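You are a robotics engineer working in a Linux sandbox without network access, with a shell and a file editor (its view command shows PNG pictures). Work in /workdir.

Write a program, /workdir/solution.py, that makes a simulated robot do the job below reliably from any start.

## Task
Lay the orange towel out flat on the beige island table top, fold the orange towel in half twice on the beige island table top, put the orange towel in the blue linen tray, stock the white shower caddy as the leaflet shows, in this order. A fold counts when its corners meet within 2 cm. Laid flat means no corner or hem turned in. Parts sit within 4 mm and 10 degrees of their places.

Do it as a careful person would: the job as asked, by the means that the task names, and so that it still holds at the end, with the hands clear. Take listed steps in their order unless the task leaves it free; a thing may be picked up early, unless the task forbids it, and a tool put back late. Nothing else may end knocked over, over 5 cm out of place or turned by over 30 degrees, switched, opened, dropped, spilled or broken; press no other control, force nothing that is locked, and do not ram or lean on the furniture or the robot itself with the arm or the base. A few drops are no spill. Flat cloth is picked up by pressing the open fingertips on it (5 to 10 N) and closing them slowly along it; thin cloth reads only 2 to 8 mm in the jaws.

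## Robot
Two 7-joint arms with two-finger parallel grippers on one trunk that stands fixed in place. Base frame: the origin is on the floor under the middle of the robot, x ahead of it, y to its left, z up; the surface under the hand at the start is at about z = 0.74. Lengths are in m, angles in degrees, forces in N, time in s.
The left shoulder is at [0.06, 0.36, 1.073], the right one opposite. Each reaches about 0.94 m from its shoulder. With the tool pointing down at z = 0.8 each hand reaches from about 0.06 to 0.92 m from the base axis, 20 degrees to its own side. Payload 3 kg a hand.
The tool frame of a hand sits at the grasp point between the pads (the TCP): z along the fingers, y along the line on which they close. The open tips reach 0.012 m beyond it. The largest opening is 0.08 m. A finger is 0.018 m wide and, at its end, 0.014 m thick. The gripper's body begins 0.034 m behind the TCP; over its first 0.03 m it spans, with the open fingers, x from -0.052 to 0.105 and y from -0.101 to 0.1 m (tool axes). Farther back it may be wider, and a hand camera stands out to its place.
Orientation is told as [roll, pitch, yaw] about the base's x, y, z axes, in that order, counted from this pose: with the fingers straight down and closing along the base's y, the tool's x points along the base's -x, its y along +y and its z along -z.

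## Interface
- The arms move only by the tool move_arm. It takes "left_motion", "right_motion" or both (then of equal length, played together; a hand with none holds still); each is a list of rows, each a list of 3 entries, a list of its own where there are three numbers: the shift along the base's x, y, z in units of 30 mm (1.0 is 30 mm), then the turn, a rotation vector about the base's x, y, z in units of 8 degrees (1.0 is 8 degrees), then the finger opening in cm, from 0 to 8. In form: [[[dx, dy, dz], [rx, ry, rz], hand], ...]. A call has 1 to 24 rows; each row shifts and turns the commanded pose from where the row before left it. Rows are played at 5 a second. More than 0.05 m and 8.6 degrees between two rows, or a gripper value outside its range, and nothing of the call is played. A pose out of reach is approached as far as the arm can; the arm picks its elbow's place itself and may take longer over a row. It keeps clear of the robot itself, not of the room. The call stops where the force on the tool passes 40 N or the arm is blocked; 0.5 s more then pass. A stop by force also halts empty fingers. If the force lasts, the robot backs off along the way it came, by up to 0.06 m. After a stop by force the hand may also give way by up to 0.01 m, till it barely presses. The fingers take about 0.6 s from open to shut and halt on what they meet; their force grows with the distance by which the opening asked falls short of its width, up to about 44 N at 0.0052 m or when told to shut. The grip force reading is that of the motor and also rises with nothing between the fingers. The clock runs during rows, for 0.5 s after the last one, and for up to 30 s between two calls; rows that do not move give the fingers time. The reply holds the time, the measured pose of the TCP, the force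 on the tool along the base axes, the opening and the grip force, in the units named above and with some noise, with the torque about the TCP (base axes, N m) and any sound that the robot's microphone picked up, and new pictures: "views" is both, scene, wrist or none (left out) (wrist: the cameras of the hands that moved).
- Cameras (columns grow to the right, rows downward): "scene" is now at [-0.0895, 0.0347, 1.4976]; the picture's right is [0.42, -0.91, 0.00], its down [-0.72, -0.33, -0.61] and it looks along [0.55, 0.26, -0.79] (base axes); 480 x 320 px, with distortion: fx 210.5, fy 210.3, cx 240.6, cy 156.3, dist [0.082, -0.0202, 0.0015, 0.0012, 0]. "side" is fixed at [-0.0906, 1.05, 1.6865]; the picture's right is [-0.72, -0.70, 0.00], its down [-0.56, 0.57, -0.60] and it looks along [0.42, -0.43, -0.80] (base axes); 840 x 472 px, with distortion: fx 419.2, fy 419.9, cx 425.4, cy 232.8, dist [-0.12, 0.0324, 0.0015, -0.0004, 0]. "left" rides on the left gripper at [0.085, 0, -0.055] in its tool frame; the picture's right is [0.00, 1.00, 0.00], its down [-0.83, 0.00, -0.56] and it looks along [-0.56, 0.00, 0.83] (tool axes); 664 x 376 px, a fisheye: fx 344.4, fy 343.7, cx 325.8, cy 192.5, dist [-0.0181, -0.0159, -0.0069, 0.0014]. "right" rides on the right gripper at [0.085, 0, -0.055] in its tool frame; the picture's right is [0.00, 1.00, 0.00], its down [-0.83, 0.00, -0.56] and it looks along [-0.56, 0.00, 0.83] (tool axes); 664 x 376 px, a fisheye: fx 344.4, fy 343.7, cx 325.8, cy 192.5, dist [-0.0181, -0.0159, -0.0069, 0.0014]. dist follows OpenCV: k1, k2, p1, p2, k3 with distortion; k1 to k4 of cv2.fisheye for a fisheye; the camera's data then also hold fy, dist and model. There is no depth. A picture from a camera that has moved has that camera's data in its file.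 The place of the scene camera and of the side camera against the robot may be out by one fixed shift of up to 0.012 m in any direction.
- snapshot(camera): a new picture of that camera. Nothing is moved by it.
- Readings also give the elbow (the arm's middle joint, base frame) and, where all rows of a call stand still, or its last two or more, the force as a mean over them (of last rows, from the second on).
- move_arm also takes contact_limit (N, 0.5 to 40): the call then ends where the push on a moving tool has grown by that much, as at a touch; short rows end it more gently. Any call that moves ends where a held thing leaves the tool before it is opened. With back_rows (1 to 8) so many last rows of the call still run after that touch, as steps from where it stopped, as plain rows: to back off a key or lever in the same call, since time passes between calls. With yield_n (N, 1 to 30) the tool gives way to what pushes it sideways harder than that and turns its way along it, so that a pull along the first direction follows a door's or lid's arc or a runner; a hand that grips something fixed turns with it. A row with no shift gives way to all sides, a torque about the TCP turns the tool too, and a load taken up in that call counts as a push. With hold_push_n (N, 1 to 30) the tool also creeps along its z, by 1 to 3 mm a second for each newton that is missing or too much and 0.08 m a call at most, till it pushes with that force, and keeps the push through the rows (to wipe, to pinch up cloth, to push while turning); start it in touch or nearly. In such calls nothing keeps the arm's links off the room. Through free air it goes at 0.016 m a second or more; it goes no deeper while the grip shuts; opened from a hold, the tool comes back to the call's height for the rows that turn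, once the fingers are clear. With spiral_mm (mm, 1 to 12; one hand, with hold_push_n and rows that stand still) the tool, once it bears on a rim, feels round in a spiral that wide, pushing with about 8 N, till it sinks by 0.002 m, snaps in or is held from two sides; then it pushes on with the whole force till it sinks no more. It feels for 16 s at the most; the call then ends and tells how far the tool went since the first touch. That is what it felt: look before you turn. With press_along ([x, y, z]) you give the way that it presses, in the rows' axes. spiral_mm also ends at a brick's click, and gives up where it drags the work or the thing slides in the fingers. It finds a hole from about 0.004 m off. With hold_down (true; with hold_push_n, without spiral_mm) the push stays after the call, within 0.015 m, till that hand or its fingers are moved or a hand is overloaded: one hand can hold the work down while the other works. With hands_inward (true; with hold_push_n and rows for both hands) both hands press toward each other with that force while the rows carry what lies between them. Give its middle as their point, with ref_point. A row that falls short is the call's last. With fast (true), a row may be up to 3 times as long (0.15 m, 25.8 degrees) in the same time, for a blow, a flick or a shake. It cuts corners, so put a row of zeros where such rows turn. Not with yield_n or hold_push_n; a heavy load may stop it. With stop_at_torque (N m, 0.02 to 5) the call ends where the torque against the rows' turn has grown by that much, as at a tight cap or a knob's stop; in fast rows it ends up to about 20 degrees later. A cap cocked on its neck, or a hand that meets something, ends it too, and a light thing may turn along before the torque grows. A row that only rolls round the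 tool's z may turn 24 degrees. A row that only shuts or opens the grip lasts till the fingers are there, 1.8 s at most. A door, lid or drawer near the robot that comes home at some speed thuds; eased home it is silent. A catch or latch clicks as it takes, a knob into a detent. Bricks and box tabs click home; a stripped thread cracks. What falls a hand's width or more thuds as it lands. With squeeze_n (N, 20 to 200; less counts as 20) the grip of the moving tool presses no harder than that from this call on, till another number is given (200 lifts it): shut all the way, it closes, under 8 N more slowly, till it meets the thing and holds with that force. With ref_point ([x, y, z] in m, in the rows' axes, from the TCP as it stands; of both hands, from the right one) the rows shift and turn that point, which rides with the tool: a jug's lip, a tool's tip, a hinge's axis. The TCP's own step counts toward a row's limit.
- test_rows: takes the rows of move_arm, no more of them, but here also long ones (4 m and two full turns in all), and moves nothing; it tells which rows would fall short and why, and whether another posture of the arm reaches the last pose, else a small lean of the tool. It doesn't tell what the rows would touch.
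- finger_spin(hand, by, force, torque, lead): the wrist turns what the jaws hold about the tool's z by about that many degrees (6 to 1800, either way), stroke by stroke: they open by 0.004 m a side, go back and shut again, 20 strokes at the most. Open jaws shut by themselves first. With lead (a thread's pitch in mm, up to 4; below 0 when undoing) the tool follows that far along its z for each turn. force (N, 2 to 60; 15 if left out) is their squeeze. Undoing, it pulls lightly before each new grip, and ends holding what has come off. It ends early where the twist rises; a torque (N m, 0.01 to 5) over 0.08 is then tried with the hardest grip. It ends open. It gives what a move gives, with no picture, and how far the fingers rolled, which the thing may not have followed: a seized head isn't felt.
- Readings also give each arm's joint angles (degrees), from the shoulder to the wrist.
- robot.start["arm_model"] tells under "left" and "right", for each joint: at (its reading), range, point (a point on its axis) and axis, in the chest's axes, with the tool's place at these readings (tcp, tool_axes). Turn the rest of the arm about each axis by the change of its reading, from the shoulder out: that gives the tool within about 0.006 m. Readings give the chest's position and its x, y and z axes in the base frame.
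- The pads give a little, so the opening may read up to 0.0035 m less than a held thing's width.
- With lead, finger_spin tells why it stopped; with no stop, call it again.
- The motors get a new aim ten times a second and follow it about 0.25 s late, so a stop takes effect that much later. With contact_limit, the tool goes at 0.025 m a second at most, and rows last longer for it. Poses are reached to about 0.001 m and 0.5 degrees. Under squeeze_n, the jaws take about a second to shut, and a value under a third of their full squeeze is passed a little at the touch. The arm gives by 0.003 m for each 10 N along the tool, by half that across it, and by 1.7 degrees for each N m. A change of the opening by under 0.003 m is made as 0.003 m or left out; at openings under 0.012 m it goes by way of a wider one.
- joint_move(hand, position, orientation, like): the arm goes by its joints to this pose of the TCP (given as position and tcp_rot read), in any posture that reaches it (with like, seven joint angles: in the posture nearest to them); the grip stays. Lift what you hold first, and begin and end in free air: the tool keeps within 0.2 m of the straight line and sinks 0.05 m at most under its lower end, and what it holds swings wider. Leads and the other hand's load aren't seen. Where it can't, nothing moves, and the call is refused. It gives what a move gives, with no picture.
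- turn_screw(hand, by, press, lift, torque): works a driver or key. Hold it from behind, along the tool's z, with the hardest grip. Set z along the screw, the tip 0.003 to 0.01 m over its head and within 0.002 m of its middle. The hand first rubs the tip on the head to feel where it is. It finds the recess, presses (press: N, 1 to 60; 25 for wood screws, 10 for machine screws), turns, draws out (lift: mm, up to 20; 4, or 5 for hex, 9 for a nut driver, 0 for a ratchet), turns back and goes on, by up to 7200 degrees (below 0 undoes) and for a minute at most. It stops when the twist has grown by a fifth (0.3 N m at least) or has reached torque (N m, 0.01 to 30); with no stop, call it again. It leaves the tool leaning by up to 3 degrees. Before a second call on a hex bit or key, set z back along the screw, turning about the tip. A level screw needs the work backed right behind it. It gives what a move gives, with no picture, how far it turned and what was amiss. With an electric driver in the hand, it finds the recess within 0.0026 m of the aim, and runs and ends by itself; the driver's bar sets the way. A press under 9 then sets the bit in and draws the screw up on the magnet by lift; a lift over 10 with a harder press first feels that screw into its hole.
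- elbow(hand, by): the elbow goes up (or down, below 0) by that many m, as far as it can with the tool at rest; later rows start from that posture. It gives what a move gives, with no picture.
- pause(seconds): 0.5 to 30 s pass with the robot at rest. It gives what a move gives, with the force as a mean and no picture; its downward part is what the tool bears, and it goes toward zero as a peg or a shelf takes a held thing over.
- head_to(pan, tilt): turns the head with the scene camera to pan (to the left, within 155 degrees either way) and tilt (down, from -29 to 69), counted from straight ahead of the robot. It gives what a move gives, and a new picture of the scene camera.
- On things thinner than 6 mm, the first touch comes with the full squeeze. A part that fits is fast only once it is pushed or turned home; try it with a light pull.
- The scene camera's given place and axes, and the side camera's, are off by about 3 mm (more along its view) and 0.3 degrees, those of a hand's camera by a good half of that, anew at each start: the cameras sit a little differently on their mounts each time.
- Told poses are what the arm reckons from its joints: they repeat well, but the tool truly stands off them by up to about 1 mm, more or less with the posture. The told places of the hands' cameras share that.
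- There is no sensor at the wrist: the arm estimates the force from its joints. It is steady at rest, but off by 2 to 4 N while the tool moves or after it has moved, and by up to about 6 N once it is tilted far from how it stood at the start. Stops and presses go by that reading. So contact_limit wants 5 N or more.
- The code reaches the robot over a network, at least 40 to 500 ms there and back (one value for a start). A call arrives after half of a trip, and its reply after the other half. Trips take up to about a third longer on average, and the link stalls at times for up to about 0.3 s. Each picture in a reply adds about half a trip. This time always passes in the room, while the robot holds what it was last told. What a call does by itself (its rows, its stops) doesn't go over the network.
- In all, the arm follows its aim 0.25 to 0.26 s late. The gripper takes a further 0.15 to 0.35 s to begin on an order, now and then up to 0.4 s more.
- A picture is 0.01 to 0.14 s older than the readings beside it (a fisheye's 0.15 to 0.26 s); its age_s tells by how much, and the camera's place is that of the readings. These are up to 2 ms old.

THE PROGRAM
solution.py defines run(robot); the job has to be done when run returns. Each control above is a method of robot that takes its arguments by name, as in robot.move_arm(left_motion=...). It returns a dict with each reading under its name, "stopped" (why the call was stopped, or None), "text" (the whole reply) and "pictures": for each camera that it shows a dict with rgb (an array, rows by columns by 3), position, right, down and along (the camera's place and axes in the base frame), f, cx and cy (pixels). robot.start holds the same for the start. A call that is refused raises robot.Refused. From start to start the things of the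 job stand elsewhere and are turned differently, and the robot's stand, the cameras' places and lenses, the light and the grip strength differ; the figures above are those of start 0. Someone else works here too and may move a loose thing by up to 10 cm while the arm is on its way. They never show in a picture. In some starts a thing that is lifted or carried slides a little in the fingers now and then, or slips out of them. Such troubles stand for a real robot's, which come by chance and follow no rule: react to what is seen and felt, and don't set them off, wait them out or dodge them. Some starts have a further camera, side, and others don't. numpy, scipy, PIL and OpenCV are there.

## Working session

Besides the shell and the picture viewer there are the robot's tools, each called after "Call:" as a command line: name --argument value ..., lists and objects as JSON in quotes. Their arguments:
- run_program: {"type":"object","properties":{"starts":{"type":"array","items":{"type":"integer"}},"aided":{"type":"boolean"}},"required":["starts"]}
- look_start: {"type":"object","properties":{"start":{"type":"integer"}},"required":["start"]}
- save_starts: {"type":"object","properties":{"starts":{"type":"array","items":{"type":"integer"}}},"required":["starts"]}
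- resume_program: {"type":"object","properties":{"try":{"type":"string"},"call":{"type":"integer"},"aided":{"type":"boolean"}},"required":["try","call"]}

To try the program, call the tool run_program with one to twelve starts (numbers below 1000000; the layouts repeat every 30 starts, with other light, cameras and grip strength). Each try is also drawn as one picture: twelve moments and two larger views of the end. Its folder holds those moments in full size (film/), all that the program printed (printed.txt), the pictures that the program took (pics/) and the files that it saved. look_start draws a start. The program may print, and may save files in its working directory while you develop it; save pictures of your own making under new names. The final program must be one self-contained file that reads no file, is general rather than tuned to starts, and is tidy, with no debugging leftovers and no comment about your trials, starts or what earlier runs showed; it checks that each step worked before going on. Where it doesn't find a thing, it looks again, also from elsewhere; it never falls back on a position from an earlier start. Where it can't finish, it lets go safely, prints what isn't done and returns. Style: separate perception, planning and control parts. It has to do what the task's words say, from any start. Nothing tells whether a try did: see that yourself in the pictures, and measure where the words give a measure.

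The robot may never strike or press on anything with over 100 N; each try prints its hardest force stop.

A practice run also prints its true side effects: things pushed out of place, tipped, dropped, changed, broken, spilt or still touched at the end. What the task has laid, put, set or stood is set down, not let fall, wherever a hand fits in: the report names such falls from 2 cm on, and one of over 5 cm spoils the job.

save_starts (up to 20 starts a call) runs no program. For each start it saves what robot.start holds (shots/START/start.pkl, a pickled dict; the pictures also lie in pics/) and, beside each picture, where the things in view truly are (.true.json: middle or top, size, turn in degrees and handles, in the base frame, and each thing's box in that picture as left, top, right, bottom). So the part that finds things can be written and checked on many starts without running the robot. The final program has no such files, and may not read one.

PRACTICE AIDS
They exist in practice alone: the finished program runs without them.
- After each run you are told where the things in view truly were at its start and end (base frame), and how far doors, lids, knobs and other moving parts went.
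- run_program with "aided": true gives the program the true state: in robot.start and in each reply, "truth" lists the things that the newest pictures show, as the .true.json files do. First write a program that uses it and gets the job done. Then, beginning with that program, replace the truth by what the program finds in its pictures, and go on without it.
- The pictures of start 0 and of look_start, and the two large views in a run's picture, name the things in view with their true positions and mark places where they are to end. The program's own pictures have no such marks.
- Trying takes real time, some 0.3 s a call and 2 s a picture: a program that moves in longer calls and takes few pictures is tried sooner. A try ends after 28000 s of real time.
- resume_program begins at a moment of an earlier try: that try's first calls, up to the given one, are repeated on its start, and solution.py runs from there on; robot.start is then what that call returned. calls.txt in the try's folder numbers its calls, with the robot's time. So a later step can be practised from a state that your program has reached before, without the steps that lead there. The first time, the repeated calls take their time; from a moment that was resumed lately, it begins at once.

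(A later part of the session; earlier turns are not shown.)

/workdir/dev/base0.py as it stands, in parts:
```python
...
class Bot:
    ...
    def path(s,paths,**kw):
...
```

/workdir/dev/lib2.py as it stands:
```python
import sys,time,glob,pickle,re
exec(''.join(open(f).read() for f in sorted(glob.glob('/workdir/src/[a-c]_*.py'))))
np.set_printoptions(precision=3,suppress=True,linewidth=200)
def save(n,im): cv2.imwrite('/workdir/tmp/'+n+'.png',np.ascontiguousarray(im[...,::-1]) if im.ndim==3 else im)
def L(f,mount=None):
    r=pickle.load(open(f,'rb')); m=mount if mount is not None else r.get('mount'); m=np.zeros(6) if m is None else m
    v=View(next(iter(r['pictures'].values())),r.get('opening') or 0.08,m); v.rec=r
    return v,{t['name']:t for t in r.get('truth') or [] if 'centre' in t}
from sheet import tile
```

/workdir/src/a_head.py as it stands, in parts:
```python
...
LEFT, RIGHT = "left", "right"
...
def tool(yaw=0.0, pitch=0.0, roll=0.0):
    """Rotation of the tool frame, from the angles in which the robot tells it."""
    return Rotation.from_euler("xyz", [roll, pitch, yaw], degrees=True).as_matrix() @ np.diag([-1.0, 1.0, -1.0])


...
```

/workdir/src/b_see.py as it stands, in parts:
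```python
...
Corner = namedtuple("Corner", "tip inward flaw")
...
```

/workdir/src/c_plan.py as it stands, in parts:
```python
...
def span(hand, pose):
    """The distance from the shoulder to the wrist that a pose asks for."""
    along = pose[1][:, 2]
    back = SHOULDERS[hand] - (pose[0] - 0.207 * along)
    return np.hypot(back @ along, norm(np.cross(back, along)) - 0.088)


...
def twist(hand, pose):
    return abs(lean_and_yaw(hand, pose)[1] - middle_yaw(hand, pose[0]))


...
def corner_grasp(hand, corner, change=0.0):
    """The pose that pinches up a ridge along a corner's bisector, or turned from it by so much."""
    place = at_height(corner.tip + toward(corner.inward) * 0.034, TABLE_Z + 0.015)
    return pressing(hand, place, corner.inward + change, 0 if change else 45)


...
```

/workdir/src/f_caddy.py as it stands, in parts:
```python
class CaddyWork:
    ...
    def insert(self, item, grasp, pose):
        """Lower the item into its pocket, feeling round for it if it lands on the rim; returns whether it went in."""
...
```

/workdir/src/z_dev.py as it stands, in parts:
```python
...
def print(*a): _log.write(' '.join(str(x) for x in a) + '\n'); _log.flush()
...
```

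```bash
cd /workdir; python dev/rounds.py '074*'; cat dev/rounds.py; cat dev/raw.py; ls runs 2>/dev/null | head -3; ls -d */ | head -30
```

```text
== 270
  60 [37 open=0.24] diag l.52 hem s.543 draw s.231 -> [93] open=0.99
  226 [118 open=0.46] diag l.49 hem s.497 draw s.242 -> [174] open=0.87
  342 [174 open=0.87] diag l.51 hem s.526 draw s.231 -> [234] open=0.96
  462 [234 open=0.96] diag l.53 hem s.562 draw s.229 -> [303] open=1.0
== 273
  114 [76 open=0.24] diag l.51 hem s.542 draw s.218 -> [134] open=0.99
== 275
  211 [127 open=0.24] diag l.51 hem s.526 draw s.221 -> [185] open=0.99
== 276
  63 [37 open=0.24] diag l.51 hem s.532 [66] ! the corner next to the held one does not sho
  149 [78 open=0.2] diag l [93] ! the fingers did not get hold of the cloth
  237 [118 open=0.19] diag l.43 r.48 hem s.491 [164] ! the corner next to the held one does not sho
  356 [176 open=0.27] diag l.32 r.53 hem s.525 draw s.215 -> [253] open=1.0
  627 [294 open=0.28] corn draw s.267 -> [317] open=0.24
== 279
  57 [37 open=0.24] diag l.51 hem s.545 draw s.216 -> [93] open=0.98
== 281
  114 [78 open=0.24] diag l.50 hem s.547 draw s.223 -> [134] open=0.98
  380 [223 open=0.27] diag l.25 r.28 l.34 r.30 [291] ! the towel does not come to hang by a corner
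  526 [308 open=0.24] diag r.35 l.53 hem s.551 draw s.217 -> [381] open=0.61
== 282
  50 [37 open=0.24] diag l.51 hem s.538 draw s.238 -> [93] open=0.97
  158 [93 open=0.97] corn s.238 corn [113] ! the right hand lost what it held
  237 [126 open=0.26] diag l.40 r.53 hem s.592 [172] ! no large orange thing is in view
  338 [184 open=0.35] diag l.53 hem s.559 draw s.217 -> [240] open=0.71
  446 [240 open=0.71] diag l.53 [258] ! the right hand lost what it held
  507 [272 open=0.3] diag l.45 r.53 hem s.568 [318] ! the corner next to the held one does not sho
== 284
  113 [79 open=0.24] diag l.50 hem s.530 draw s.217 -> [135] open=0.99
  307 [178 open=0.27] corn s.192 corn draw s.184 -> [213] open=0.28
  380 [213 open=0.28] diag r.25 l.33 r.27 l.38 [278] ! the towel does not come to hang by a corner
  539 [298 open=0.2] diag l.36 r.28 l.34 r.27 [363] ! the towel does not come to hang by a corner
  687 [380 open=0.17] diag [380] ! the fingers did not get hold of the cloth
== 285
  54 [37 open=0.24] diag l.50 hem s.529 [66] ! stopped in row 13 (right hand): the held thi
  136 [81 open=0.45] diag l.51 hem s.490 draw s.229 -> [137] open=0.5
  241 [137 open=0.5] diag l.36 r.52 hem s.563 draw s.207 -> [213] open=0.41
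  387 [213 open=0.41] diag l.53 hem s.556 draw s.234 -> [280] open=1.0
  610 [315 open=0.27] diag l.48 hem s.451 [329] ! the hands do not hold the two ends of a diag
== 286
  53 [37 open=0.24] diag l.53 [51] ! the right hand lost what it held
  109 [65 open=0.26] diag l.49 hem [79] ! the left hand lost what it held
  171 [98 open=0.25] diag l.44 r.46 l.53 hem s.564 [161] ! the left hand fell short of its goal
  321 [174 open=0.33] diag l.47 r.51 hem s.514 [220] ! the corner next to the held one does not sho
  428 [232 open=0.24] diag l.53 hem s.569 draw s.217 -> [290] open=0.77
  541 [290 open=0.77] diag l.53 hem s.562 draw s.220 -> [346] open=0.82
== 288
  48 [37 open=0.24] diag l.50 hem s.484 draw s.219 -> [93] open=1.0
  281 [158 open=0.24] diag l.50 hem s.463 [172] ! the hands do not hold the two ends of a diag
  335 [186 open=0.31] diag l.53 hem s.465 [200] ! the hands do not hold the two ends of a diag
  399 [217 open=0.34] diag l.46 r.45 l.53 hem s.544 draw s.222 -> [320] open=0.67
== 289
  120 [77 open=0.24] diag l.51 hem s.539 draw s.221 -> [142] open=0.99
import re,glob,sys,numpy as np
# one line for each round of lay_flat
for d in [d for p in sys.argv[1:] for d in sorted(glob.glob('/workdir/runs/'+p))]:
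    L=open(d+'/log.txt').read().split('\n'); cur=None; t=0; snap=None; print('==',d[-3:])
    for l in L:
        m=re.search(r' t=(\d+) ',l)
        if m: t=int(m[1])
        m=re.match(r'\s+(\d+) snap \w+ \w* (\[\[.*\]\]) ([\d.]+)',l)
        if m: snap=(int(m[1]),np.array(eval(m[2])),float(m[3]))
        if l.startswith(('> take_diagonal','> take_corners')) and (cur is None or 'corn' not in cur or 'diag' in l or True):
            if cur is None: cur=f'{t} [{snap[0]} open={snap[2]}]'
            cur+=' '+l[7:11]
        if cur is None: continue
        if l.startswith('> take_lowest_corner'): cur+=' '+l.split()[2][0]
        if l.startswith('< take_lowest_corner'): cur+=l.split()[2][1:4]
        if l.startswith('> take_short_hem'): cur+=' hem'
        if l.startswith('< stretch'): cur+=' s'+l.split()[2][1:5]
        if l.startswith('> draw_over'): cur+=' draw'
        if l.startswith('Laying'): print(' ',cur,f'[{snap[0]}] !',l.split(': ',1)[1][:44]); cur=None
        if l.startswith('< pull_in'): print(' ',cur,f'-> [{snap[0]}] open={snap[2]}'); cur=None
        if l.startswith('Runtime'): cur=None
import sys; sys.path.insert(0,'/workdir/dev')
from lib2 import *
# raw.py ncols W RUN_START:call ...
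ims=[]; W=int(sys.argv[2])
for a in sys.argv[3:]:
    r,cs=a.split(':'); run,s=r.split('_')
    for c in cs.split(','):
        f=glob.glob(f'/workdir/runs/{run}_start{s}/snap_{int(c):03d}_*')[0]
        im=np.asarray(next(iter(pickle.load(open(f,'rb'))['pictures'].values()))['rgb']); im=np.ascontiguousarray(cv2.resize(im,(W,W*376//664),interpolation=cv2.INTER_AREA))
        cv2.putText(im,f'{s}:{c}',(4,16),0,0.5,(0,0,255),2); ims.append(im)
save('a',tile(ims,int(sys.argv[1])))
003_start0
004_start0
004_start1
__pycache__/
dev/
pics/
runs/
shots/
src/
start0/
tmp/
```

```bash
cd /workdir; python dev/raw.py 3 560 074_270:174,234 074_281:381 074_282:93,240 074_285:137,213 074_286:290,346 074_288:320 074_279:93 074_273:134
```

```text
(no output)
```

View /workdir/tmp/a.png

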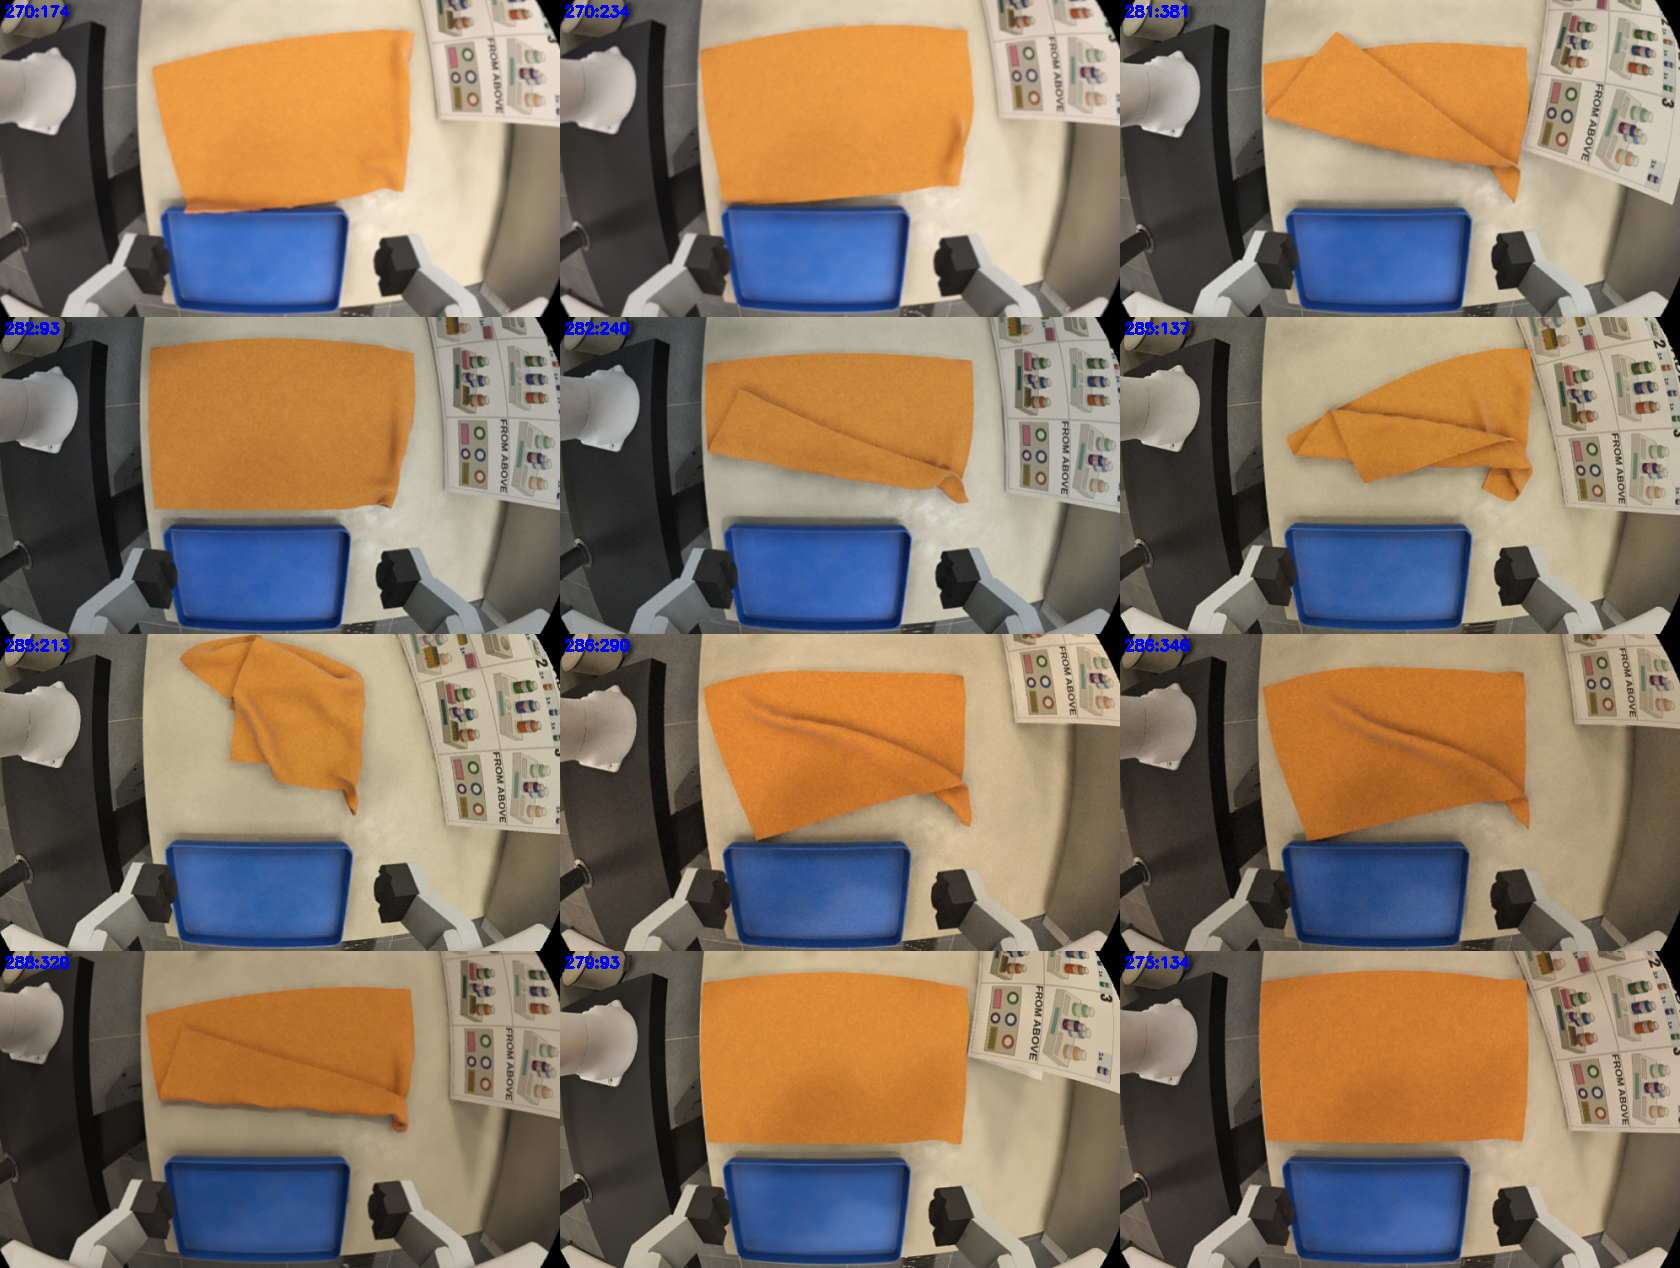

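```bash
cd /workdir; cat > dev/pin.py <<'E'
import re,glob,sys,numpy as np
# openings after each corner pinch, with the next hanging length
for d in [d for p in sys.argv[1:] for d in sorted(glob.glob('/workdir/runs/'+p))]:
    L=open(d+'/log.txt').read().split('\n'); out=''; inp=False; print('==',d[-3:])
    for i,l in enumerate(L):
        if l.startswith('> take_diagonal'):
            if out: print('  ',out)
            out=re.search(r'area=[\d.]+',l)[0]
        if l.startswith('> pinch_corner'): out+=' | '+l.split()[2][0]+' '+re.search(r'C\((.*)\)',l)[1]; inp=True; h=l.split()[2][0]
        if inp and 'hold_push_n' in l:
            out+=' o='+re.search(r'o=([\d.]+)',l)[1]
        if inp and l.startswith(('< has_layers True','! pinch')): inp=False
        if l.startswith('< take_lowest_corner'): out+=' L'+l.split()[2][:5]
        if l.startswith('< stretch'): out+=' s'+l.split()[2][1:5]
    print('  ',out)
E
python dev/pin.py '074*' | sed 's/\[ */[/g; s/  */ /g'
```

```text
== 270
 area=0.236 | l [0.643 0.257] 144 1 o=0.0084 | r [0.385 0.287] 62 25 o=0.0042 L0.524 s.543 | l [0.575 0.227] -168 6 o=0.0082 s.231
 area=0.461 | l [0.458 0.411] -51 3 o=0.0048 | r [0.495 0.233] 77 22 o=0.0055 L0.494 s.497 | l [0.614 0.188] -170 5 o=0.0082 s.242
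 area=0.857 | l [0.317 0.373] -36 2 o=0.0044 | r [0.49 0.252] 62 71 o=0.0065 L0.519 s.526 | l [0.597 0.207] -175 11 o=0.005 s.231
 area=0.940 | l [0.291 0.405] -40 3 o=0.0 o=0.055 o=0.004 | r [0.49 0.26] 86 27 o=0.0078 L0.532 s.562 | l [0.554 0.224] -167 9 o=0.0076 s.229
== 273
 area=0.236 | l [0.642 0.256] 144 4 o=0.0048 | r [0.398 0.267] 62 15 o=0.0051 L0.518 s.542 | l [0.56 0.221] -170 13 o=0.0061 s.218
== 275
 area=0.236 | l [0.692 0.257] 145 2 o=0.0076 | r [0.467 0.27 ] 70 30 o=0.0044 L0.512 s.526 | l [0.612 0.206] -172 9 o=0.0048 s.221
== 276
 area=0.236 | l [0.641 0.254] 144 5 o=0.0081 | r [0.4 0.283] 68 28 o=0.0073 L0.515 s.532
 area=0.201 | l [0.577 0.245] 118 8 o=0.0117 | r [0.531 0.321] 127 12 o=0.0 o=0.0543 o=0.0582 o=0.0481 o=0.0614 o=0.0608
 area=0.185 | l [0.562 0.311] 179 9 o=0.0075 | r [0.448 0.272] 102 69 o=0.0133 L0.436 | l [0.358 0.294] -60 6 o=0.007 L0.487 s.491
 area=0.251 | l [0.417 0.419] -59 15 o=0.0156 | r [0.384 0.234] 48 7 o=0.0081 L0.326 | l [0.431 0.329] -109 3 o=0.0078 L0.532 s.525 | l [0.586 0.21 ] -177 5 o=0.0039 s.215 s.267
 area=0.239 | r [0.568 0.143] 44 9
== 279
 area=0.237 | l [0.642 0.257] 144 4 o=0.0079 | r [0.389 0.29 ] 68 28 o=0.0078 L0.515 s.545 | l [0.55 0.218] -173 18 o=0.0053 s.216
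== 281
 area=0.236 | l [0.642 0.256] 147 4 o=0.0061 | r [0.386 0.274] 68 28 o=0.0061 L0.509 s.547 | l [0.563 0.227] -168 14 o=0.0075 s.223
 area=0.264 | l [0.513 0.238] 127 15 o=0.0109 | r [0.451 0.281] 86 54 o=0.007 L0.250 | l [0.464 0.393] -103 49 o=0.0076 L0.282 | r [0.546 0.246] 135 33 o=0.0073 L0.346 | l [0.485 0.377] -94 5 o=0.0085 L0.308
 area=0.221 | r [0.599 0.185] 129 8 o=0.0079 | l [0.45 0.341] -95 10 o=0.0075 L0.359 | r [0.453 0.278] 108 3 o=0.0046 L0.532 s.551 | l [0.543 0.23 ] -168 3 o=0.005 s.217
 area=0.589 | l [0.422 0.431] -85 5 o=0.004 | r [0.401 0.274] 38 1 o=0.0 o=0.0544 o=0.0018 o=0.0574 o=0.0042 L0.518 s.547 | l [0.571 0.234] -168 8
== 282
 area=0.236 | l [0.639 0.255] 145 1 o=0.0044 | r [0.356 0.254] 72 16 o=0.0068 L0.510 s.538 | l [0.586 0.228] -171 15 o=0.0057 s.238 s.238
 area=0.254 | l [0.588 0.369] -108 7 o=0.0096 | r [0.47 0.221] 112 7 o=0.0052 L0.408 | l [0.321 0.373] -78 101 o=0.0151 L0.532 s.592
 area=0.339 | l [0.714 0.523] -176 3 o=0.0083 | r [0.45 0.242] 123 5 o=0.007 L0.532 s.559 | l [0.553 0.226] -168 2 o=0.0057 s.217
 area=0.692 | l [0.292 0.415] -44 5 o=0.0 o=0.0538 o=0.0052 | r [0.435 0.253] 66 3 o=0.0049 L0.532
 area=0.285 | l [0.594 0.368] -97 8 o=0.0057 | r [0.405 0.236] 86 4 o=0.0075 L0.454 | l [0.493 0.321] -87 14 o=0.0086 L0.532 s.568
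 area=0.204 | l [0.598 0.281] 127 7 o=0.0112 | r [0.548 0.268] 156 18 o=0.0075 L0.310 | l [0.494 0.306] -111 3
== 284
 area=0.235 | l [0.641 0.255] 144 3 o=0.0038 | r [0.409 0.272] 70 24 o=0.0041 L0.509 s.530 | l [0.56 0.209] -174 11 o=0.0065 s.217 s.192 s.184
 area=0.270 | r [0.656 0.199] 134 14 o=0.0103 | l [0.385 0.322] -71 71 o=0.0078 L0.250 | r [0.412 0.223] 106 8 o=0.0081 L0.336 | l [0.494 0.386] -120 9 o=0.0073 L0.279 | r [0.454 0.231] 96 6 o=0.0081 L0.380
 area=0.179 | l [0.583 0.419] -147 4 o=0.0059 | r [0.497 0.237] 110 16 o=0.0081 L0.366 | l [0.5 0.399] -103 8 o=0.0086 L0.283 | r [0.403 0.205] 68 50 o=0.0097 L0.346 | l [0.375 0.392] -68 8 o=0.01 L0.276
 area=0.165 | l [0.353 0.3 ] -51 17 o=0.0213 o=0.0551 o=0.0113 o=0.0092 o=0.0189 o=0.0599
 area=0.169 | l [0.341 0.296] -41 43 o=0.01 | r [0.406 0.181] 94 6
== 285
 area=0.236 | l [0.641 0.255] 144 4 o=0.0077 | r [0.423 0.275] 74 34 o=0.0072 L0.507 s.529 | l [0.573 0.221] -174 12
 area=0.407 | l [0.571 0.222] -172 13 o=0.0074 | r [0.468 0.284] 130 80 o=0.0048 L0.513 s.490 | l [0.599 0.187] -172 20 o=0.0048 s.229
 area=0.481 | l [0.675 0.192] 21 7 o=0.0 o=0.0547 o=0.0 o=0.0571 o=0.0058 | r [0.51 0.269] 138 15 o=0.0053 L0.362 | l [0.49 0.308] -123 8 o=0.0077 L0.521 s.563 | l [0.504 0.226] -179 66 o=0.0098 s.207
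 area=0.395 | l [0.445 0.27 ] 39 9 o=0.0074 | r [0.415 0.252] 64 6 o=0.0067 L0.532 s.556 | l [0.573 0.223] -172 5 o=0.0067 s.234
 area=0.256 | l [0.553 0.304] 152 6 o=0.0077 | r [0.464 0.281] 156 4 o=0.0065 L0.486 s.451
 area=0.298 | r [0.567 0.155] 154 3 o=0.0067
== 286
 area=0.236 | l [0.64 0.254] 143 4 o=0.008 | r [0.416 0.257] 99 4 o=0.0056 L0.532
 area=0.248 | l [0.612 0.374] -110 3 o=0.0088 | r [0.451 0.292] 104 6 o=0.0064 L0.498
 area=0.239 | l [0.347 0.313] 13 6 o=0.016 | r [0.557 0.249] 139 12 o=0.011 L0.449 | l [0.482 0.318] -79 4 o=0.006 L0.463 | r [0.473 0.234] 117 7 o=0.0068 L0.532 s.564 | l [0.549 0.226] -174 7 o=0.0044
 area=0.321 | l [0.344 0.426] -32 19 o=0.0074 | r [0.471 0.262] 84 83 o=0.0072 L0.472 | l [0.433 0.3 ] -94 5 o=0.008 L0.513 s.514
 area=0.232 | l [0.622 0.301] -155 9 o=0.0068 | r [0.418 0.232] 90 77 o=0.0114 L0.532 s.569 | l [0.554 0.218] -177 38 o=0.0048 s.217
 area=0.745 | l [0.295 0.404] -32 5 o=0.008 | r [0.452 0.252] 93 1 o=0.0056 L0.532 s.562 | l [0.553 0.221] -177 35 o=0.005 s.220
 area=0.798 | l [0.753 0.429] -129 1 o=0.0046 | r [0.436 0.266] 112 13 o=0.0074 L0.532
== 288
 area=0.234 | l [0.69 0.203] 144 1 o=0.0042 | r [0.462 0.224] 72 25 o=0.0048 L0.505 s.484 | l [0.647 0.151] -178 8 o=0.0056 s.219
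 area=0.238 | l [0.586 0.378] -132 11 o=0.0048 | r [0.503 0.266] 90 7 o=0.0078 L0.509 s.463
 area=0.299 | l [0.609 0.183] 170 5 o=0.0045 | r [0.481 0.203] 103 10 o=0.0048 L0.532 s.465
 area=0.332 | l [0.561 0.424] -112 7 o=0.0064 | r [0.519 0.207] 122 20 o=0.009 L0.460 | l [0.502 0.283] -47 12 o=0.0 o=0.0546 o=0.0042 L0.458 | r [0.448 0.202] 83 23 o=0.0045 L0.532 s.544 | l [0.613 0.175] -167 8 o=0.0084 s.222
 area=0.651 | l [0.344 0.329] -38 6 o=0.0076 | r [0.492 0.191] 74 7 o=0.0042 L0.532 s.552 | l [0.604 0.153] -174 8 o=0.0073 s.218
== 289
 area=0.237 | l [0.641 0.253] 143 5 o=0.0073 | r [0.409 0.295] 66 31 o=0.0073 L0.517 s.539 | l [0.561 0.223] -168 17 o=0.0073 s.221
```

```bash
cd /workdir; python dev/raw.py 4 420 074_281:223,232,234,248,250,264,266 074_284:213 074_285:315,324,326 074_288:158,167,169 074_270:118,127; ls runs/074_start281 | head -60 | tr '\n' ' '
```

```text
calls.txt film film.png log.txt pics printed.txt snap_003_right_.pkl snap_006_right_.pkl snap_011_left_c_survey.pkl snap_014_left_c_survey.pkl snap_017_left_c_survey.pkl snap_020_left_c_survey.pkl snap_023_left_c_survey.pkl snap_026_left_c_survey.pkl snap_029_left_c_locate_caddy.pkl snap_032_left_c_locate_caddy.pkl snap_035_left_c_locate_caddy.pkl snap_041_left_c_look.pkl snap_044_left_c_look.pkl snap_050_left_c_look.pkl snap_058_left_c_survey.pkl snap_061_left_c_survey.pkl snap_064_left_c_survey.pkl snap_067_left_c_survey.pkl snap_070_left_c_survey.pkl snap_073_left_c_survey.pkl snap_076_left_c_locate_caddy.pkl snap_078_left_look.pkl snap_088_right_take_lowest_corner.pkl snap_092_right_take_lowest_corner.pkl snap_107_left_take_short_hem.pkl snap_127_left_look.pkl snap_134_left_look.pkl snap_147_left_look.pkl snap_154_left_look.pkl snap_167_left_look.pkl snap_176_right_put_in_tray.pkl snap_179_left_look.pkl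 snap_192_left_look.pkl snap_204_left_look.pkl snap_223_left_look.pkl snap_233_right_take_lowest_corner.pkl snap_237_right_take_lowest_corner.pkl snap_253_left_take_lowest_corner.pkl snap_257_left_take_lowest_corner.pkl snap_270_right_take_lowest_corner.pkl snap_274_right_take_lowest_corner.pkl snap_287_left_take_lowest_corner.pkl snap_291_left_take_lowest_corner.pkl snap_308_left_look.pkl snap_318_left_take_lowest_corner.pkl snap_322_left_take_lowest_corner.pkl snap_335_right_take_lowest_corner.pkl snap_339_right_take_lowest_corner.pkl snap_354_left_take_short_hem.pkl snap_374_left_look.pkl snap_381_left_look.pkl snap_391_right_take_lowest_corner.pkl snap_395_right_take_lowest_corner.pkl snap_418_left_take_short_hem.pkl Traceback (most recent call last):
  File "/workdir/dev/raw.py", line 8, in <module>
    f=glob.glob(f'/workdir/runs/{run}_start{s}/snap_{int(c):03d}_*')[0]
      ~~~~~~~~~~~~~~~~~~~~~~~~~~~~~~~~~~~~~~~~~~~~~~~~~~~~~~~~~~~~~~^^^
IndexError: list index out of range
```

```bash
cd /workdir; for s in 288 285 273; do echo == $s; grep -A3 '^> stretch' runs/074_start$s/log.txt | grep -E 'contact_limit|^<' | sed -E 's/ j=\[[^]]*\]//g' | cut -c1-330; done; grep -B3 -A2 '^> stretch' runs/074_start288/log.txt | sed -E 's/ j=\[[^]]*\]//g' | cut -c1-300 | sed -n 15,30p
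```

```text
== 288
  59 t=87 m {'contact_limit': 5} l: [0.6308, 0.428, 1.1922] [0.2, 0.3, -90.0] F[0.2, -0.7, 0.0] o=0.0042 r: [0.6319, -0.0272, 1.0264] [-0.2, -0.1, 89.9] F[-1.7, 1.1, -0.7] o=0.0042 stopped in row 2 (right hand): the force on the tool changed by as much as was asked; the 
< stretch 0.4845
  75 t=116 m {'contact_limit': 5} l: [0.5112, 0.3609, 1.2699] [0.2, -0.1, -135.2] F[-0.1, -4.1, 1.6] o=0.0053 r: [0.5108, 0.1418, 1.2702] [-2.8, -3.7, 90.3] F[-1.4, 3.3, -2.2] o=0.0039 stopped in row 1 (left hand): the force on the tool changed by as much as was asked; the c
< stretch 0.2191
< hang 0.2131
  180 t=322 m {'contact_limit': 5} l: [0.6318, 0.4191, 1.1858] [-0.2, 0.0, -90.2] F[-2.1, -2.8, -0.1] o=0.0045 r: [0.6315, -0.0164, 1.0269] [-0.2, -0.1, 90.0] F[0.1, 1.4, 0.8] o=0.0048 stopped in row 1 (left hand): the force on the tool changed by as much as was asked; the c
< stretch 0.4636
  208 t=374 m {'contact_limit': 5} l: [0.6311, 0.4326, 1.1888] [-0.1, 0.1, -90.1] F[-0.9, -1.3, 1.8] o=0.0042 r: [0.6319, -0.0049, 1.03] [0.1, 0.2, 90.1] F[0.8, 0.1, -0.6] o=0.0042 stopped in row 1 (right hand): the force on the tool changed by as much as was asked; the 
< stretch 0.4654
  277 t=508 m {'contact_limit': 5} l: [0.6308, 0.4682, 1.2104] [0.1, -0.1, -89.9] F[-0.7, -2.9, 0.2] o=0.0039 r: [0.6309, -0.0435, 1.0235] [0.0, -0.3, 90.0] F[-1.0, 2.4, -1.0] o=0.0034 stopped in row 2 (right hand): the force on the tool changed by as much as was asked; the 
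< stretch 0.5448
  293 t=540 m {'contact_limit': 5} l: [0.5111, 0.3631, 1.2699] [-0.1, -0.2, -135.0] F[-0.6, -1.9, 0.4] o=0.005 r: [0.5115, 0.1408, 1.2701] [-3.2, -3.7, 90.1] F[-0.7, 2.1, -0.2] o=0.0031 stopped in row 1 (right hand): the force on the tool changed by as much as was asked; the 
< stretch 0.2223
< hang 0.2163
  342 t=632 m {'contact_limit': 5} l: [0.6309, 0.4706, 1.2124] [0.1, 0.2, -90.2] F[-2.1, -2.4, -1.7] o=0.0034 r: [0.6319, -0.0485, 1.0228] [0.1, 0.1, 90.0] F[-0.4, 1.9, -0.6] o=0.0039 stopped in row 2 (left hand): the force on the tool changed by as much as was asked; the c
< stretch 0.5526
  358 t=668 m {'contact_limit': 5} l: [0.5109, 0.3612, 1.2699] [0.2, -0.2, -135.2] F[-1.7, -1.4, 1.0] o=0.0073 r: [0.5102, 0.1428, 1.2701] [-3.1, -3.4, 90.1] F[-1.7, 2.3, -1.5] o=0.0036 stopped in row 1 (left hand): the force on the tool changed by as much as was asked; the c
< stretch 0.2184
< hang 0.2124
== 285
  59 t=102 m {'contact_limit': 5} l: [0.5798, 0.4976, 1.204] [-0.1, -0.1, -90.1] F[0.1, -2.5, -1.1] o=0.0041 r: [0.5808, 0.0004, 1.0229] [-0.1, -0.2, 90.1] F[-1.5, 1.4, 1.7] o=0.0036 stopped in row 2 (left hand): the force on the tool changed by as much as was asked; the c
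< stretch 0.5292
  103 t=177 m {'contact_limit': 5} l: [0.5805, 0.4826, 1.1939] [-0.3, -0.2, -89.9] F[-0.3, -2.2, -1.8] o=0.0067 r: [0.5801, 0.0217, 1.0265] [-0.1, -0.1, 90.0] F[0.9, 2.2, 1.0] o=0.0048 stopped in row 2 (left hand): the force on the tool changed by as much as was asked; the c
< stretch 0.4904
  119 t=206 m {'contact_limit': 5} l: [0.4604, 0.4152, 1.2698] [0.1, 0.0, -135.3] F[0.1, -0.8, -0.8] o=0.0043 r: [0.461, 0.1862, 1.2705] [-3.2, -4.7, 90.5] F[-0.8, 0.9, 0.9] o=0.0048 stopped in row 1 (right hand): the force on the tool changed by as much as was asked; the 
< stretch 0.2290
< hang 0.2230
  184 t=330 m {'contact_limit': 5} l: [0.5802, 0.5198, 1.2138] [-0.2, 0.0, -89.9] F[-0.1, -4.0, -1.5] o=0.007 r: [0.5801, -0.0095, 1.0214] [0.1, 0.2, 90.1] F[-0.8, 4.0, 2.9] o=0.005 stopped in row 2 (right hand): the force on the tool changed by as much as was asked; the 
< stretch 0.5632
  200 t=360 m {'contact_limit': 5} l: [0.46, 0.4049, 1.2699] [-0.2, -0.2, -135.0] F[0.8, -5.1, -1.1] o=0.0077 r: [0.4593, 0.1973, 1.2696] [-3.8, -5.7, 90.9] F[-2.4, 4.9, 1.4] o=0.005 stopped in row 1 (right hand): the force on the tool changed by as much as was asked; the 
< stretch 0.2076
< hang 0.2016
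  235 t=438 m {'contact_limit': 5} l: [0.58, 0.5213, 1.2133] [0.0, -0.1, -90.0] F[-1.4, -4.0, -1.2] o=0.0038 r: [0.5795, -0.0014, 1.0224] [0.1, -0.2, 89.9] F[-1.7, 1.9, 2.4] o=0.0029 stopped in row 2 (right hand): the force on the tool changed by as much as was asked; the 
< stretch 0.5565
  251 t=472 m {'contact_limit': 5} l: [0.4598, 0.4178, 1.2701] [0.1, -0.3, -135.2] F[0.1, -3.1, -0.8] o=0.0065 r: [0.4594, 0.1829, 1.2699] [-3.1, -4.4, 90.4] F[-1.4, 0.9, 1.7] o=0.0029 stopped in row 1 (right hand): the force on the tool changed by as much as was asked; the 
< stretch 0.2349
< hang 0.2289
  337 t=654 m {'contact_limit': 5} l: [0.5797, 0.4526, 1.1819] [0.2, 0.0, -90.0] F[-1.0, -1.5, -1.1] o=0.0065 r: [0.5804, 0.0283, 1.0266] [0.0, 0.0, 90.1] F[-0.6, 2.2, 3.2] o=0.0036 stopped in row 1 (left hand): the force on the tool changed by as much as was asked; the c
< stretch 0.4518
== 273
  98 t=156 m {'contact_limit': 5} l: [0.5812, 0.504, 1.2079] [0.0, -0.2, -90.0] F[1.3, -4.2, -1.3] o=0.0044 r: [0.581, -0.0052, 1.0223] [-0.2, 0.0, 90.1] F[2.4, 1.5, 0.3] o=0.0048 stopped in row 2 (left hand): the force on the tool changed by as much as was asked; the c
< stretch 0.5420
  114 t=186 m {'contact_limit': 5} l: [0.461, 0.4064, 1.27] [0.0, -0.1, -135.0] F[2.1, -1.7, -1.3] o=0.0051 r: [0.461, 0.1879, 1.2704] [-3.7, -5.1, 90.4] F[2.4, 2.8, -0.9] o=0.0031 stopped in row 1 (right hand): the force on the tool changed by as much as was asked; the 
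< stretch 0.2185
< hang 0.2125
< take_diagonal 0.5091
> take_short_hem 0.5091 real=951
  179 t=320 m  l: [0.6314, 0.405, 1.1765] [-0.2, 0.1, -90.2] F[-0.1, 0.2, -1.3] o=0.0045 r: [0.6313, 0.0018, 1.0293] [-0.1, -0.1, 90.0] F[-0.2, -0.5, -0.5] o=0.0048 
> stretch {right: P([0.6312, -0.0684, 1.02] z=[0.0, 0.0, -1.0] x=-90.0), left: P([0.6312, 0.4664, 1.2146] z=[0.0, 0.0, -1.0] x=90.0)} real=960
  180 t=322 m {'contact_limit': 5} l: [0.6318, 0.4191, 1.1858] [-0.2, 0.0, -90.2] F[-2.1, -2.8, -0.1] o=0.0045 r: [0.6315, -0.0164, 1.0269] [-0.2, -0.1, 90.0] F[0.1, 1.4, 0.8] o=0.0048 stopped in row 1 (left hand): the force on the tool changed by as much as was asked; the c
< stretch 0.4636
--
< take_diagonal 0.5326
> take_short_hem 0.5326 real=1110
  207 t=372 m  l: [0.6319, 0.4262, 1.1846] [-0.1, 0.1, -90.1] F[-0.1, -2.3, 1.3] o=0.0042 r: [0.6324, 0.0019, 1.0312] [0.1, 0.2, 90.1] F[1.6, 1.3, -0.2] o=0.0042 
> stretch {right: P([0.6312, -0.0684, 1.02] z=[0.0, 0.0, -1.0] x=-90.0), left: P([0.6312, 0.4885, 1.2227] z=[0.0, 0.0, -1.0] x=90.0)} real=1121
  208 t=374 m {'contact_limit': 5} l: [0.6311, 0.4326, 1.1888] [-0.1, 0.1, -90.1] F[-0.9, -1.3, 1.8] o=0.0042 r: [0.6319, -0.0049, 1.03] [0.1, 0.2, 90.1] F[0.8, 0.1, -0.6] o=0.0042 stopped in row 1 (right hand): the force on the tool changed by as much as was asked; the 
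< stretch 0.4654
--
< take_diagonal 0.5326
> take_short_hem 0.5326 real=1609
```

```bash
cd /workdir; for s in 286 288 270; do ls runs/074_start$s | grep -E 'lowest|short_hem' | cut -c6-8 | tr '\n' ' '; echo; done
```

```text
047 051 075 079 108 112 125 129 142 146 161 184 188 201 205 220 242 246 261 300 304 319 356 360 
047 051 066 168 172 196 200 227 231 244 248 265 269 284 330 334 349 
047 051 066 128 132 147 184 188 203 248 252 267 
```

```bash
cd /workdir; python dev/raw.py 3 560 074_286:300,304,319 074_270:184,188,203 074_288:265,269,284 074_273:086,090,105 2>&1 | tail -1;  ls runs/074_start273 | grep -E 'lowest|short_hem' | cut -c6-8 | tr '\n' ' '
```

```text
086 090 105 
```

View /workdir/tmp/a.png

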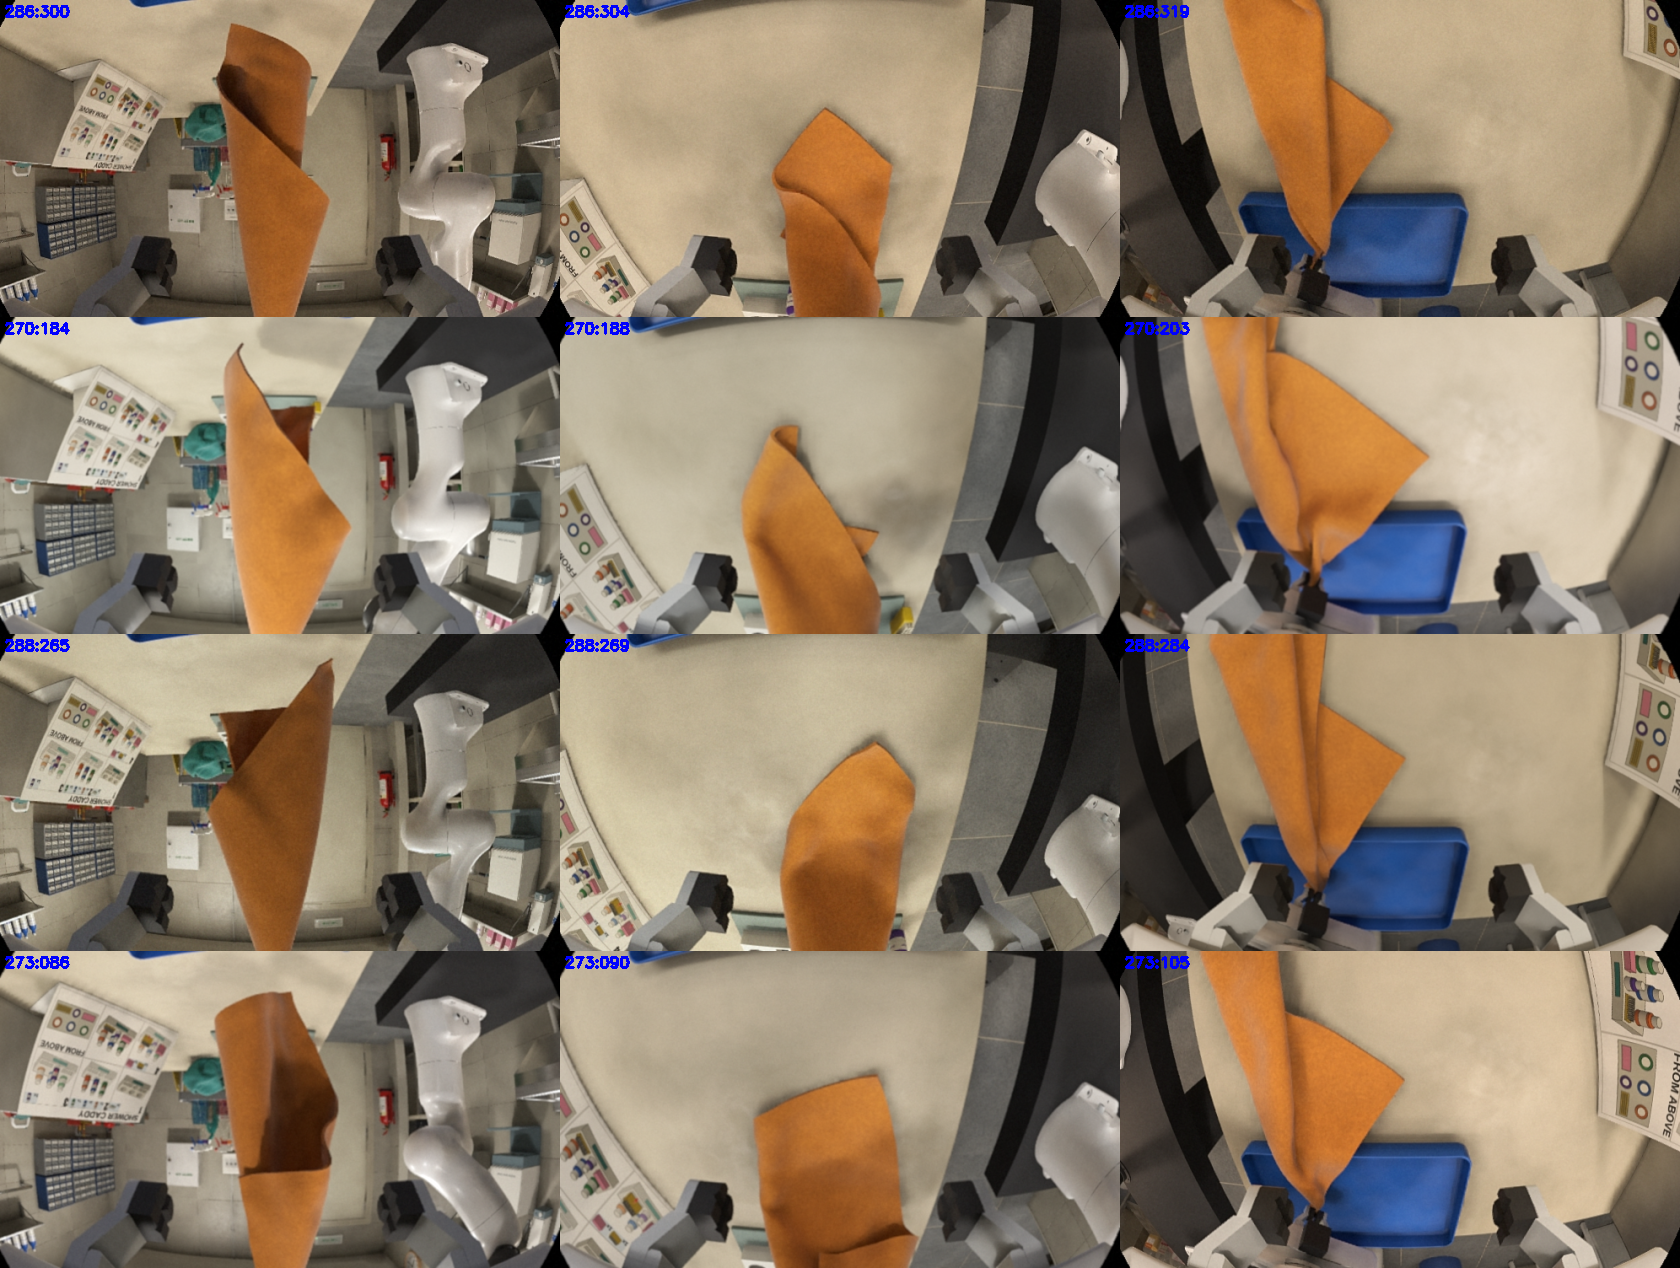

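```bash
cd /workdir; cat dev/lib2.py | head -40; cat mk.sh; cat > /tmp/t1.py <<'E'
import sys; sys.path.insert(0,'/workdir/dev')
from lib2 import *
for off in ((0,0),(0.05,0),(0,0.05),(0.1,-0.05)):
  for tip in ((0.29,0.37),(0.29,0.41),(0.29,0.44),(0.29,0.46),(0.33,0.44)):
    c=Corner(np.array([tip[0]+off[0],tip[1]+off[1],0.744]),-42.,0)
    g=corner_grasp(RIGHT,c); print(off,tip,round(span(RIGHT,g),3),np.round(Rotation.from_matrix(g[1]@tool()).as_euler('xyz',degrees=True)), round(twist(RIGHT,g)))
E
python /tmp/t1.py
```

```text
import sys,time,glob,pickle,re
exec(''.join(open(f).read() for f in sorted(glob.glob('/workdir/src/[a-c]_*.py'))))
np.set_printoptions(precision=3,suppress=True,linewidth=200)
def save(n,im): cv2.imwrite('/workdir/tmp/'+n+'.png',np.ascontiguousarray(im[...,::-1]) if im.ndim==3 else im)
def L(f,mount=None):
    r=pickle.load(open(f,'rb')); m=mount if mount is not None else r.get('mount'); m=np.zeros(6) if m is None else m
    v=View(next(iter(r['pictures'].values())),r.get('opening') or 0.08,m); v.rec=r
    return v,{t['name']:t for t in r.get('truth') or [] if 'centre' in t}
from sheet import tile
#!/bin/bash
# mk.sh [trial file]  -> solution.py with dev tail ; mk.sh final -> clean
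cd /workdir
cat src/[a-y]_*.py > solution.py
if [ "$1" != final ]; then cat src/z_dev.py >> solution.py; [ -n "$1" ] && cat dev/$1.py >> solution.py; fi
python -m py_compile solution.py && wc -l solution.py
(0, 0) (0.29, 0.37) 0.673 [  0.   0. -27.] 142
(0, 0) (0.29, 0.41) 0.699 [  0. -10.   3.] 113
(0, 0) (0.29, 0.44) 0.697 [ -0.  15. -87.] 156
(0, 0) (0.29, 0.46) 0.694 [ -0.  25. -87.] 156
(0, 0) (0.33, 0.44) 0.7 [  0.  20. -87.] 159
(0.05, 0) (0.29, 0.37) 0.691 [  0.   0. -27.] 139
(0.05, 0) (0.29, 0.41) 0.701 [ -0. -25.   3.] 110
(0.05, 0) (0.29, 0.44) 0.694 [ -0.  25. -87.] 159
(0.05, 0) (0.29, 0.46) 0.697 [  0.  35. -87.] 159
(0.05, 0) (0.33, 0.44) 0.696 [  0.  35. -87.] 162
(0, 0.05) (0.29, 0.37) 0.701 [  0. -20.   3.] 113
(0, 0.05) (0.29, 0.41) 0.694 [ -0.  25. -87.] 156
(0, 0.05) (0.29, 0.44) 0.703 [  0.  40. -87.] 155
(0, 0.05) (0.29, 0.46) 0.721 [  0.  40. -87.] 155
(0, 0.05) (0.33, 0.44) 0.716 [  0.  40. -87.] 158
(0.1, -0.05) (0.29, 0.37) 0.668 [  0.   0. -42.] 149
(0.1, -0.05) (0.29, 0.41) 0.699 [ -0.   5. -42.] 150
(0.1, -0.05) (0.29, 0.44) 0.699 [ -0. -25.   3.] 106
(0.1, -0.05) (0.29, 0.46) 0.717 [ -0. -25.   3.] 107
(0.1, -0.05) (0.33, 0.44) 0.714 [ -0. -25.   3.] 103
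```

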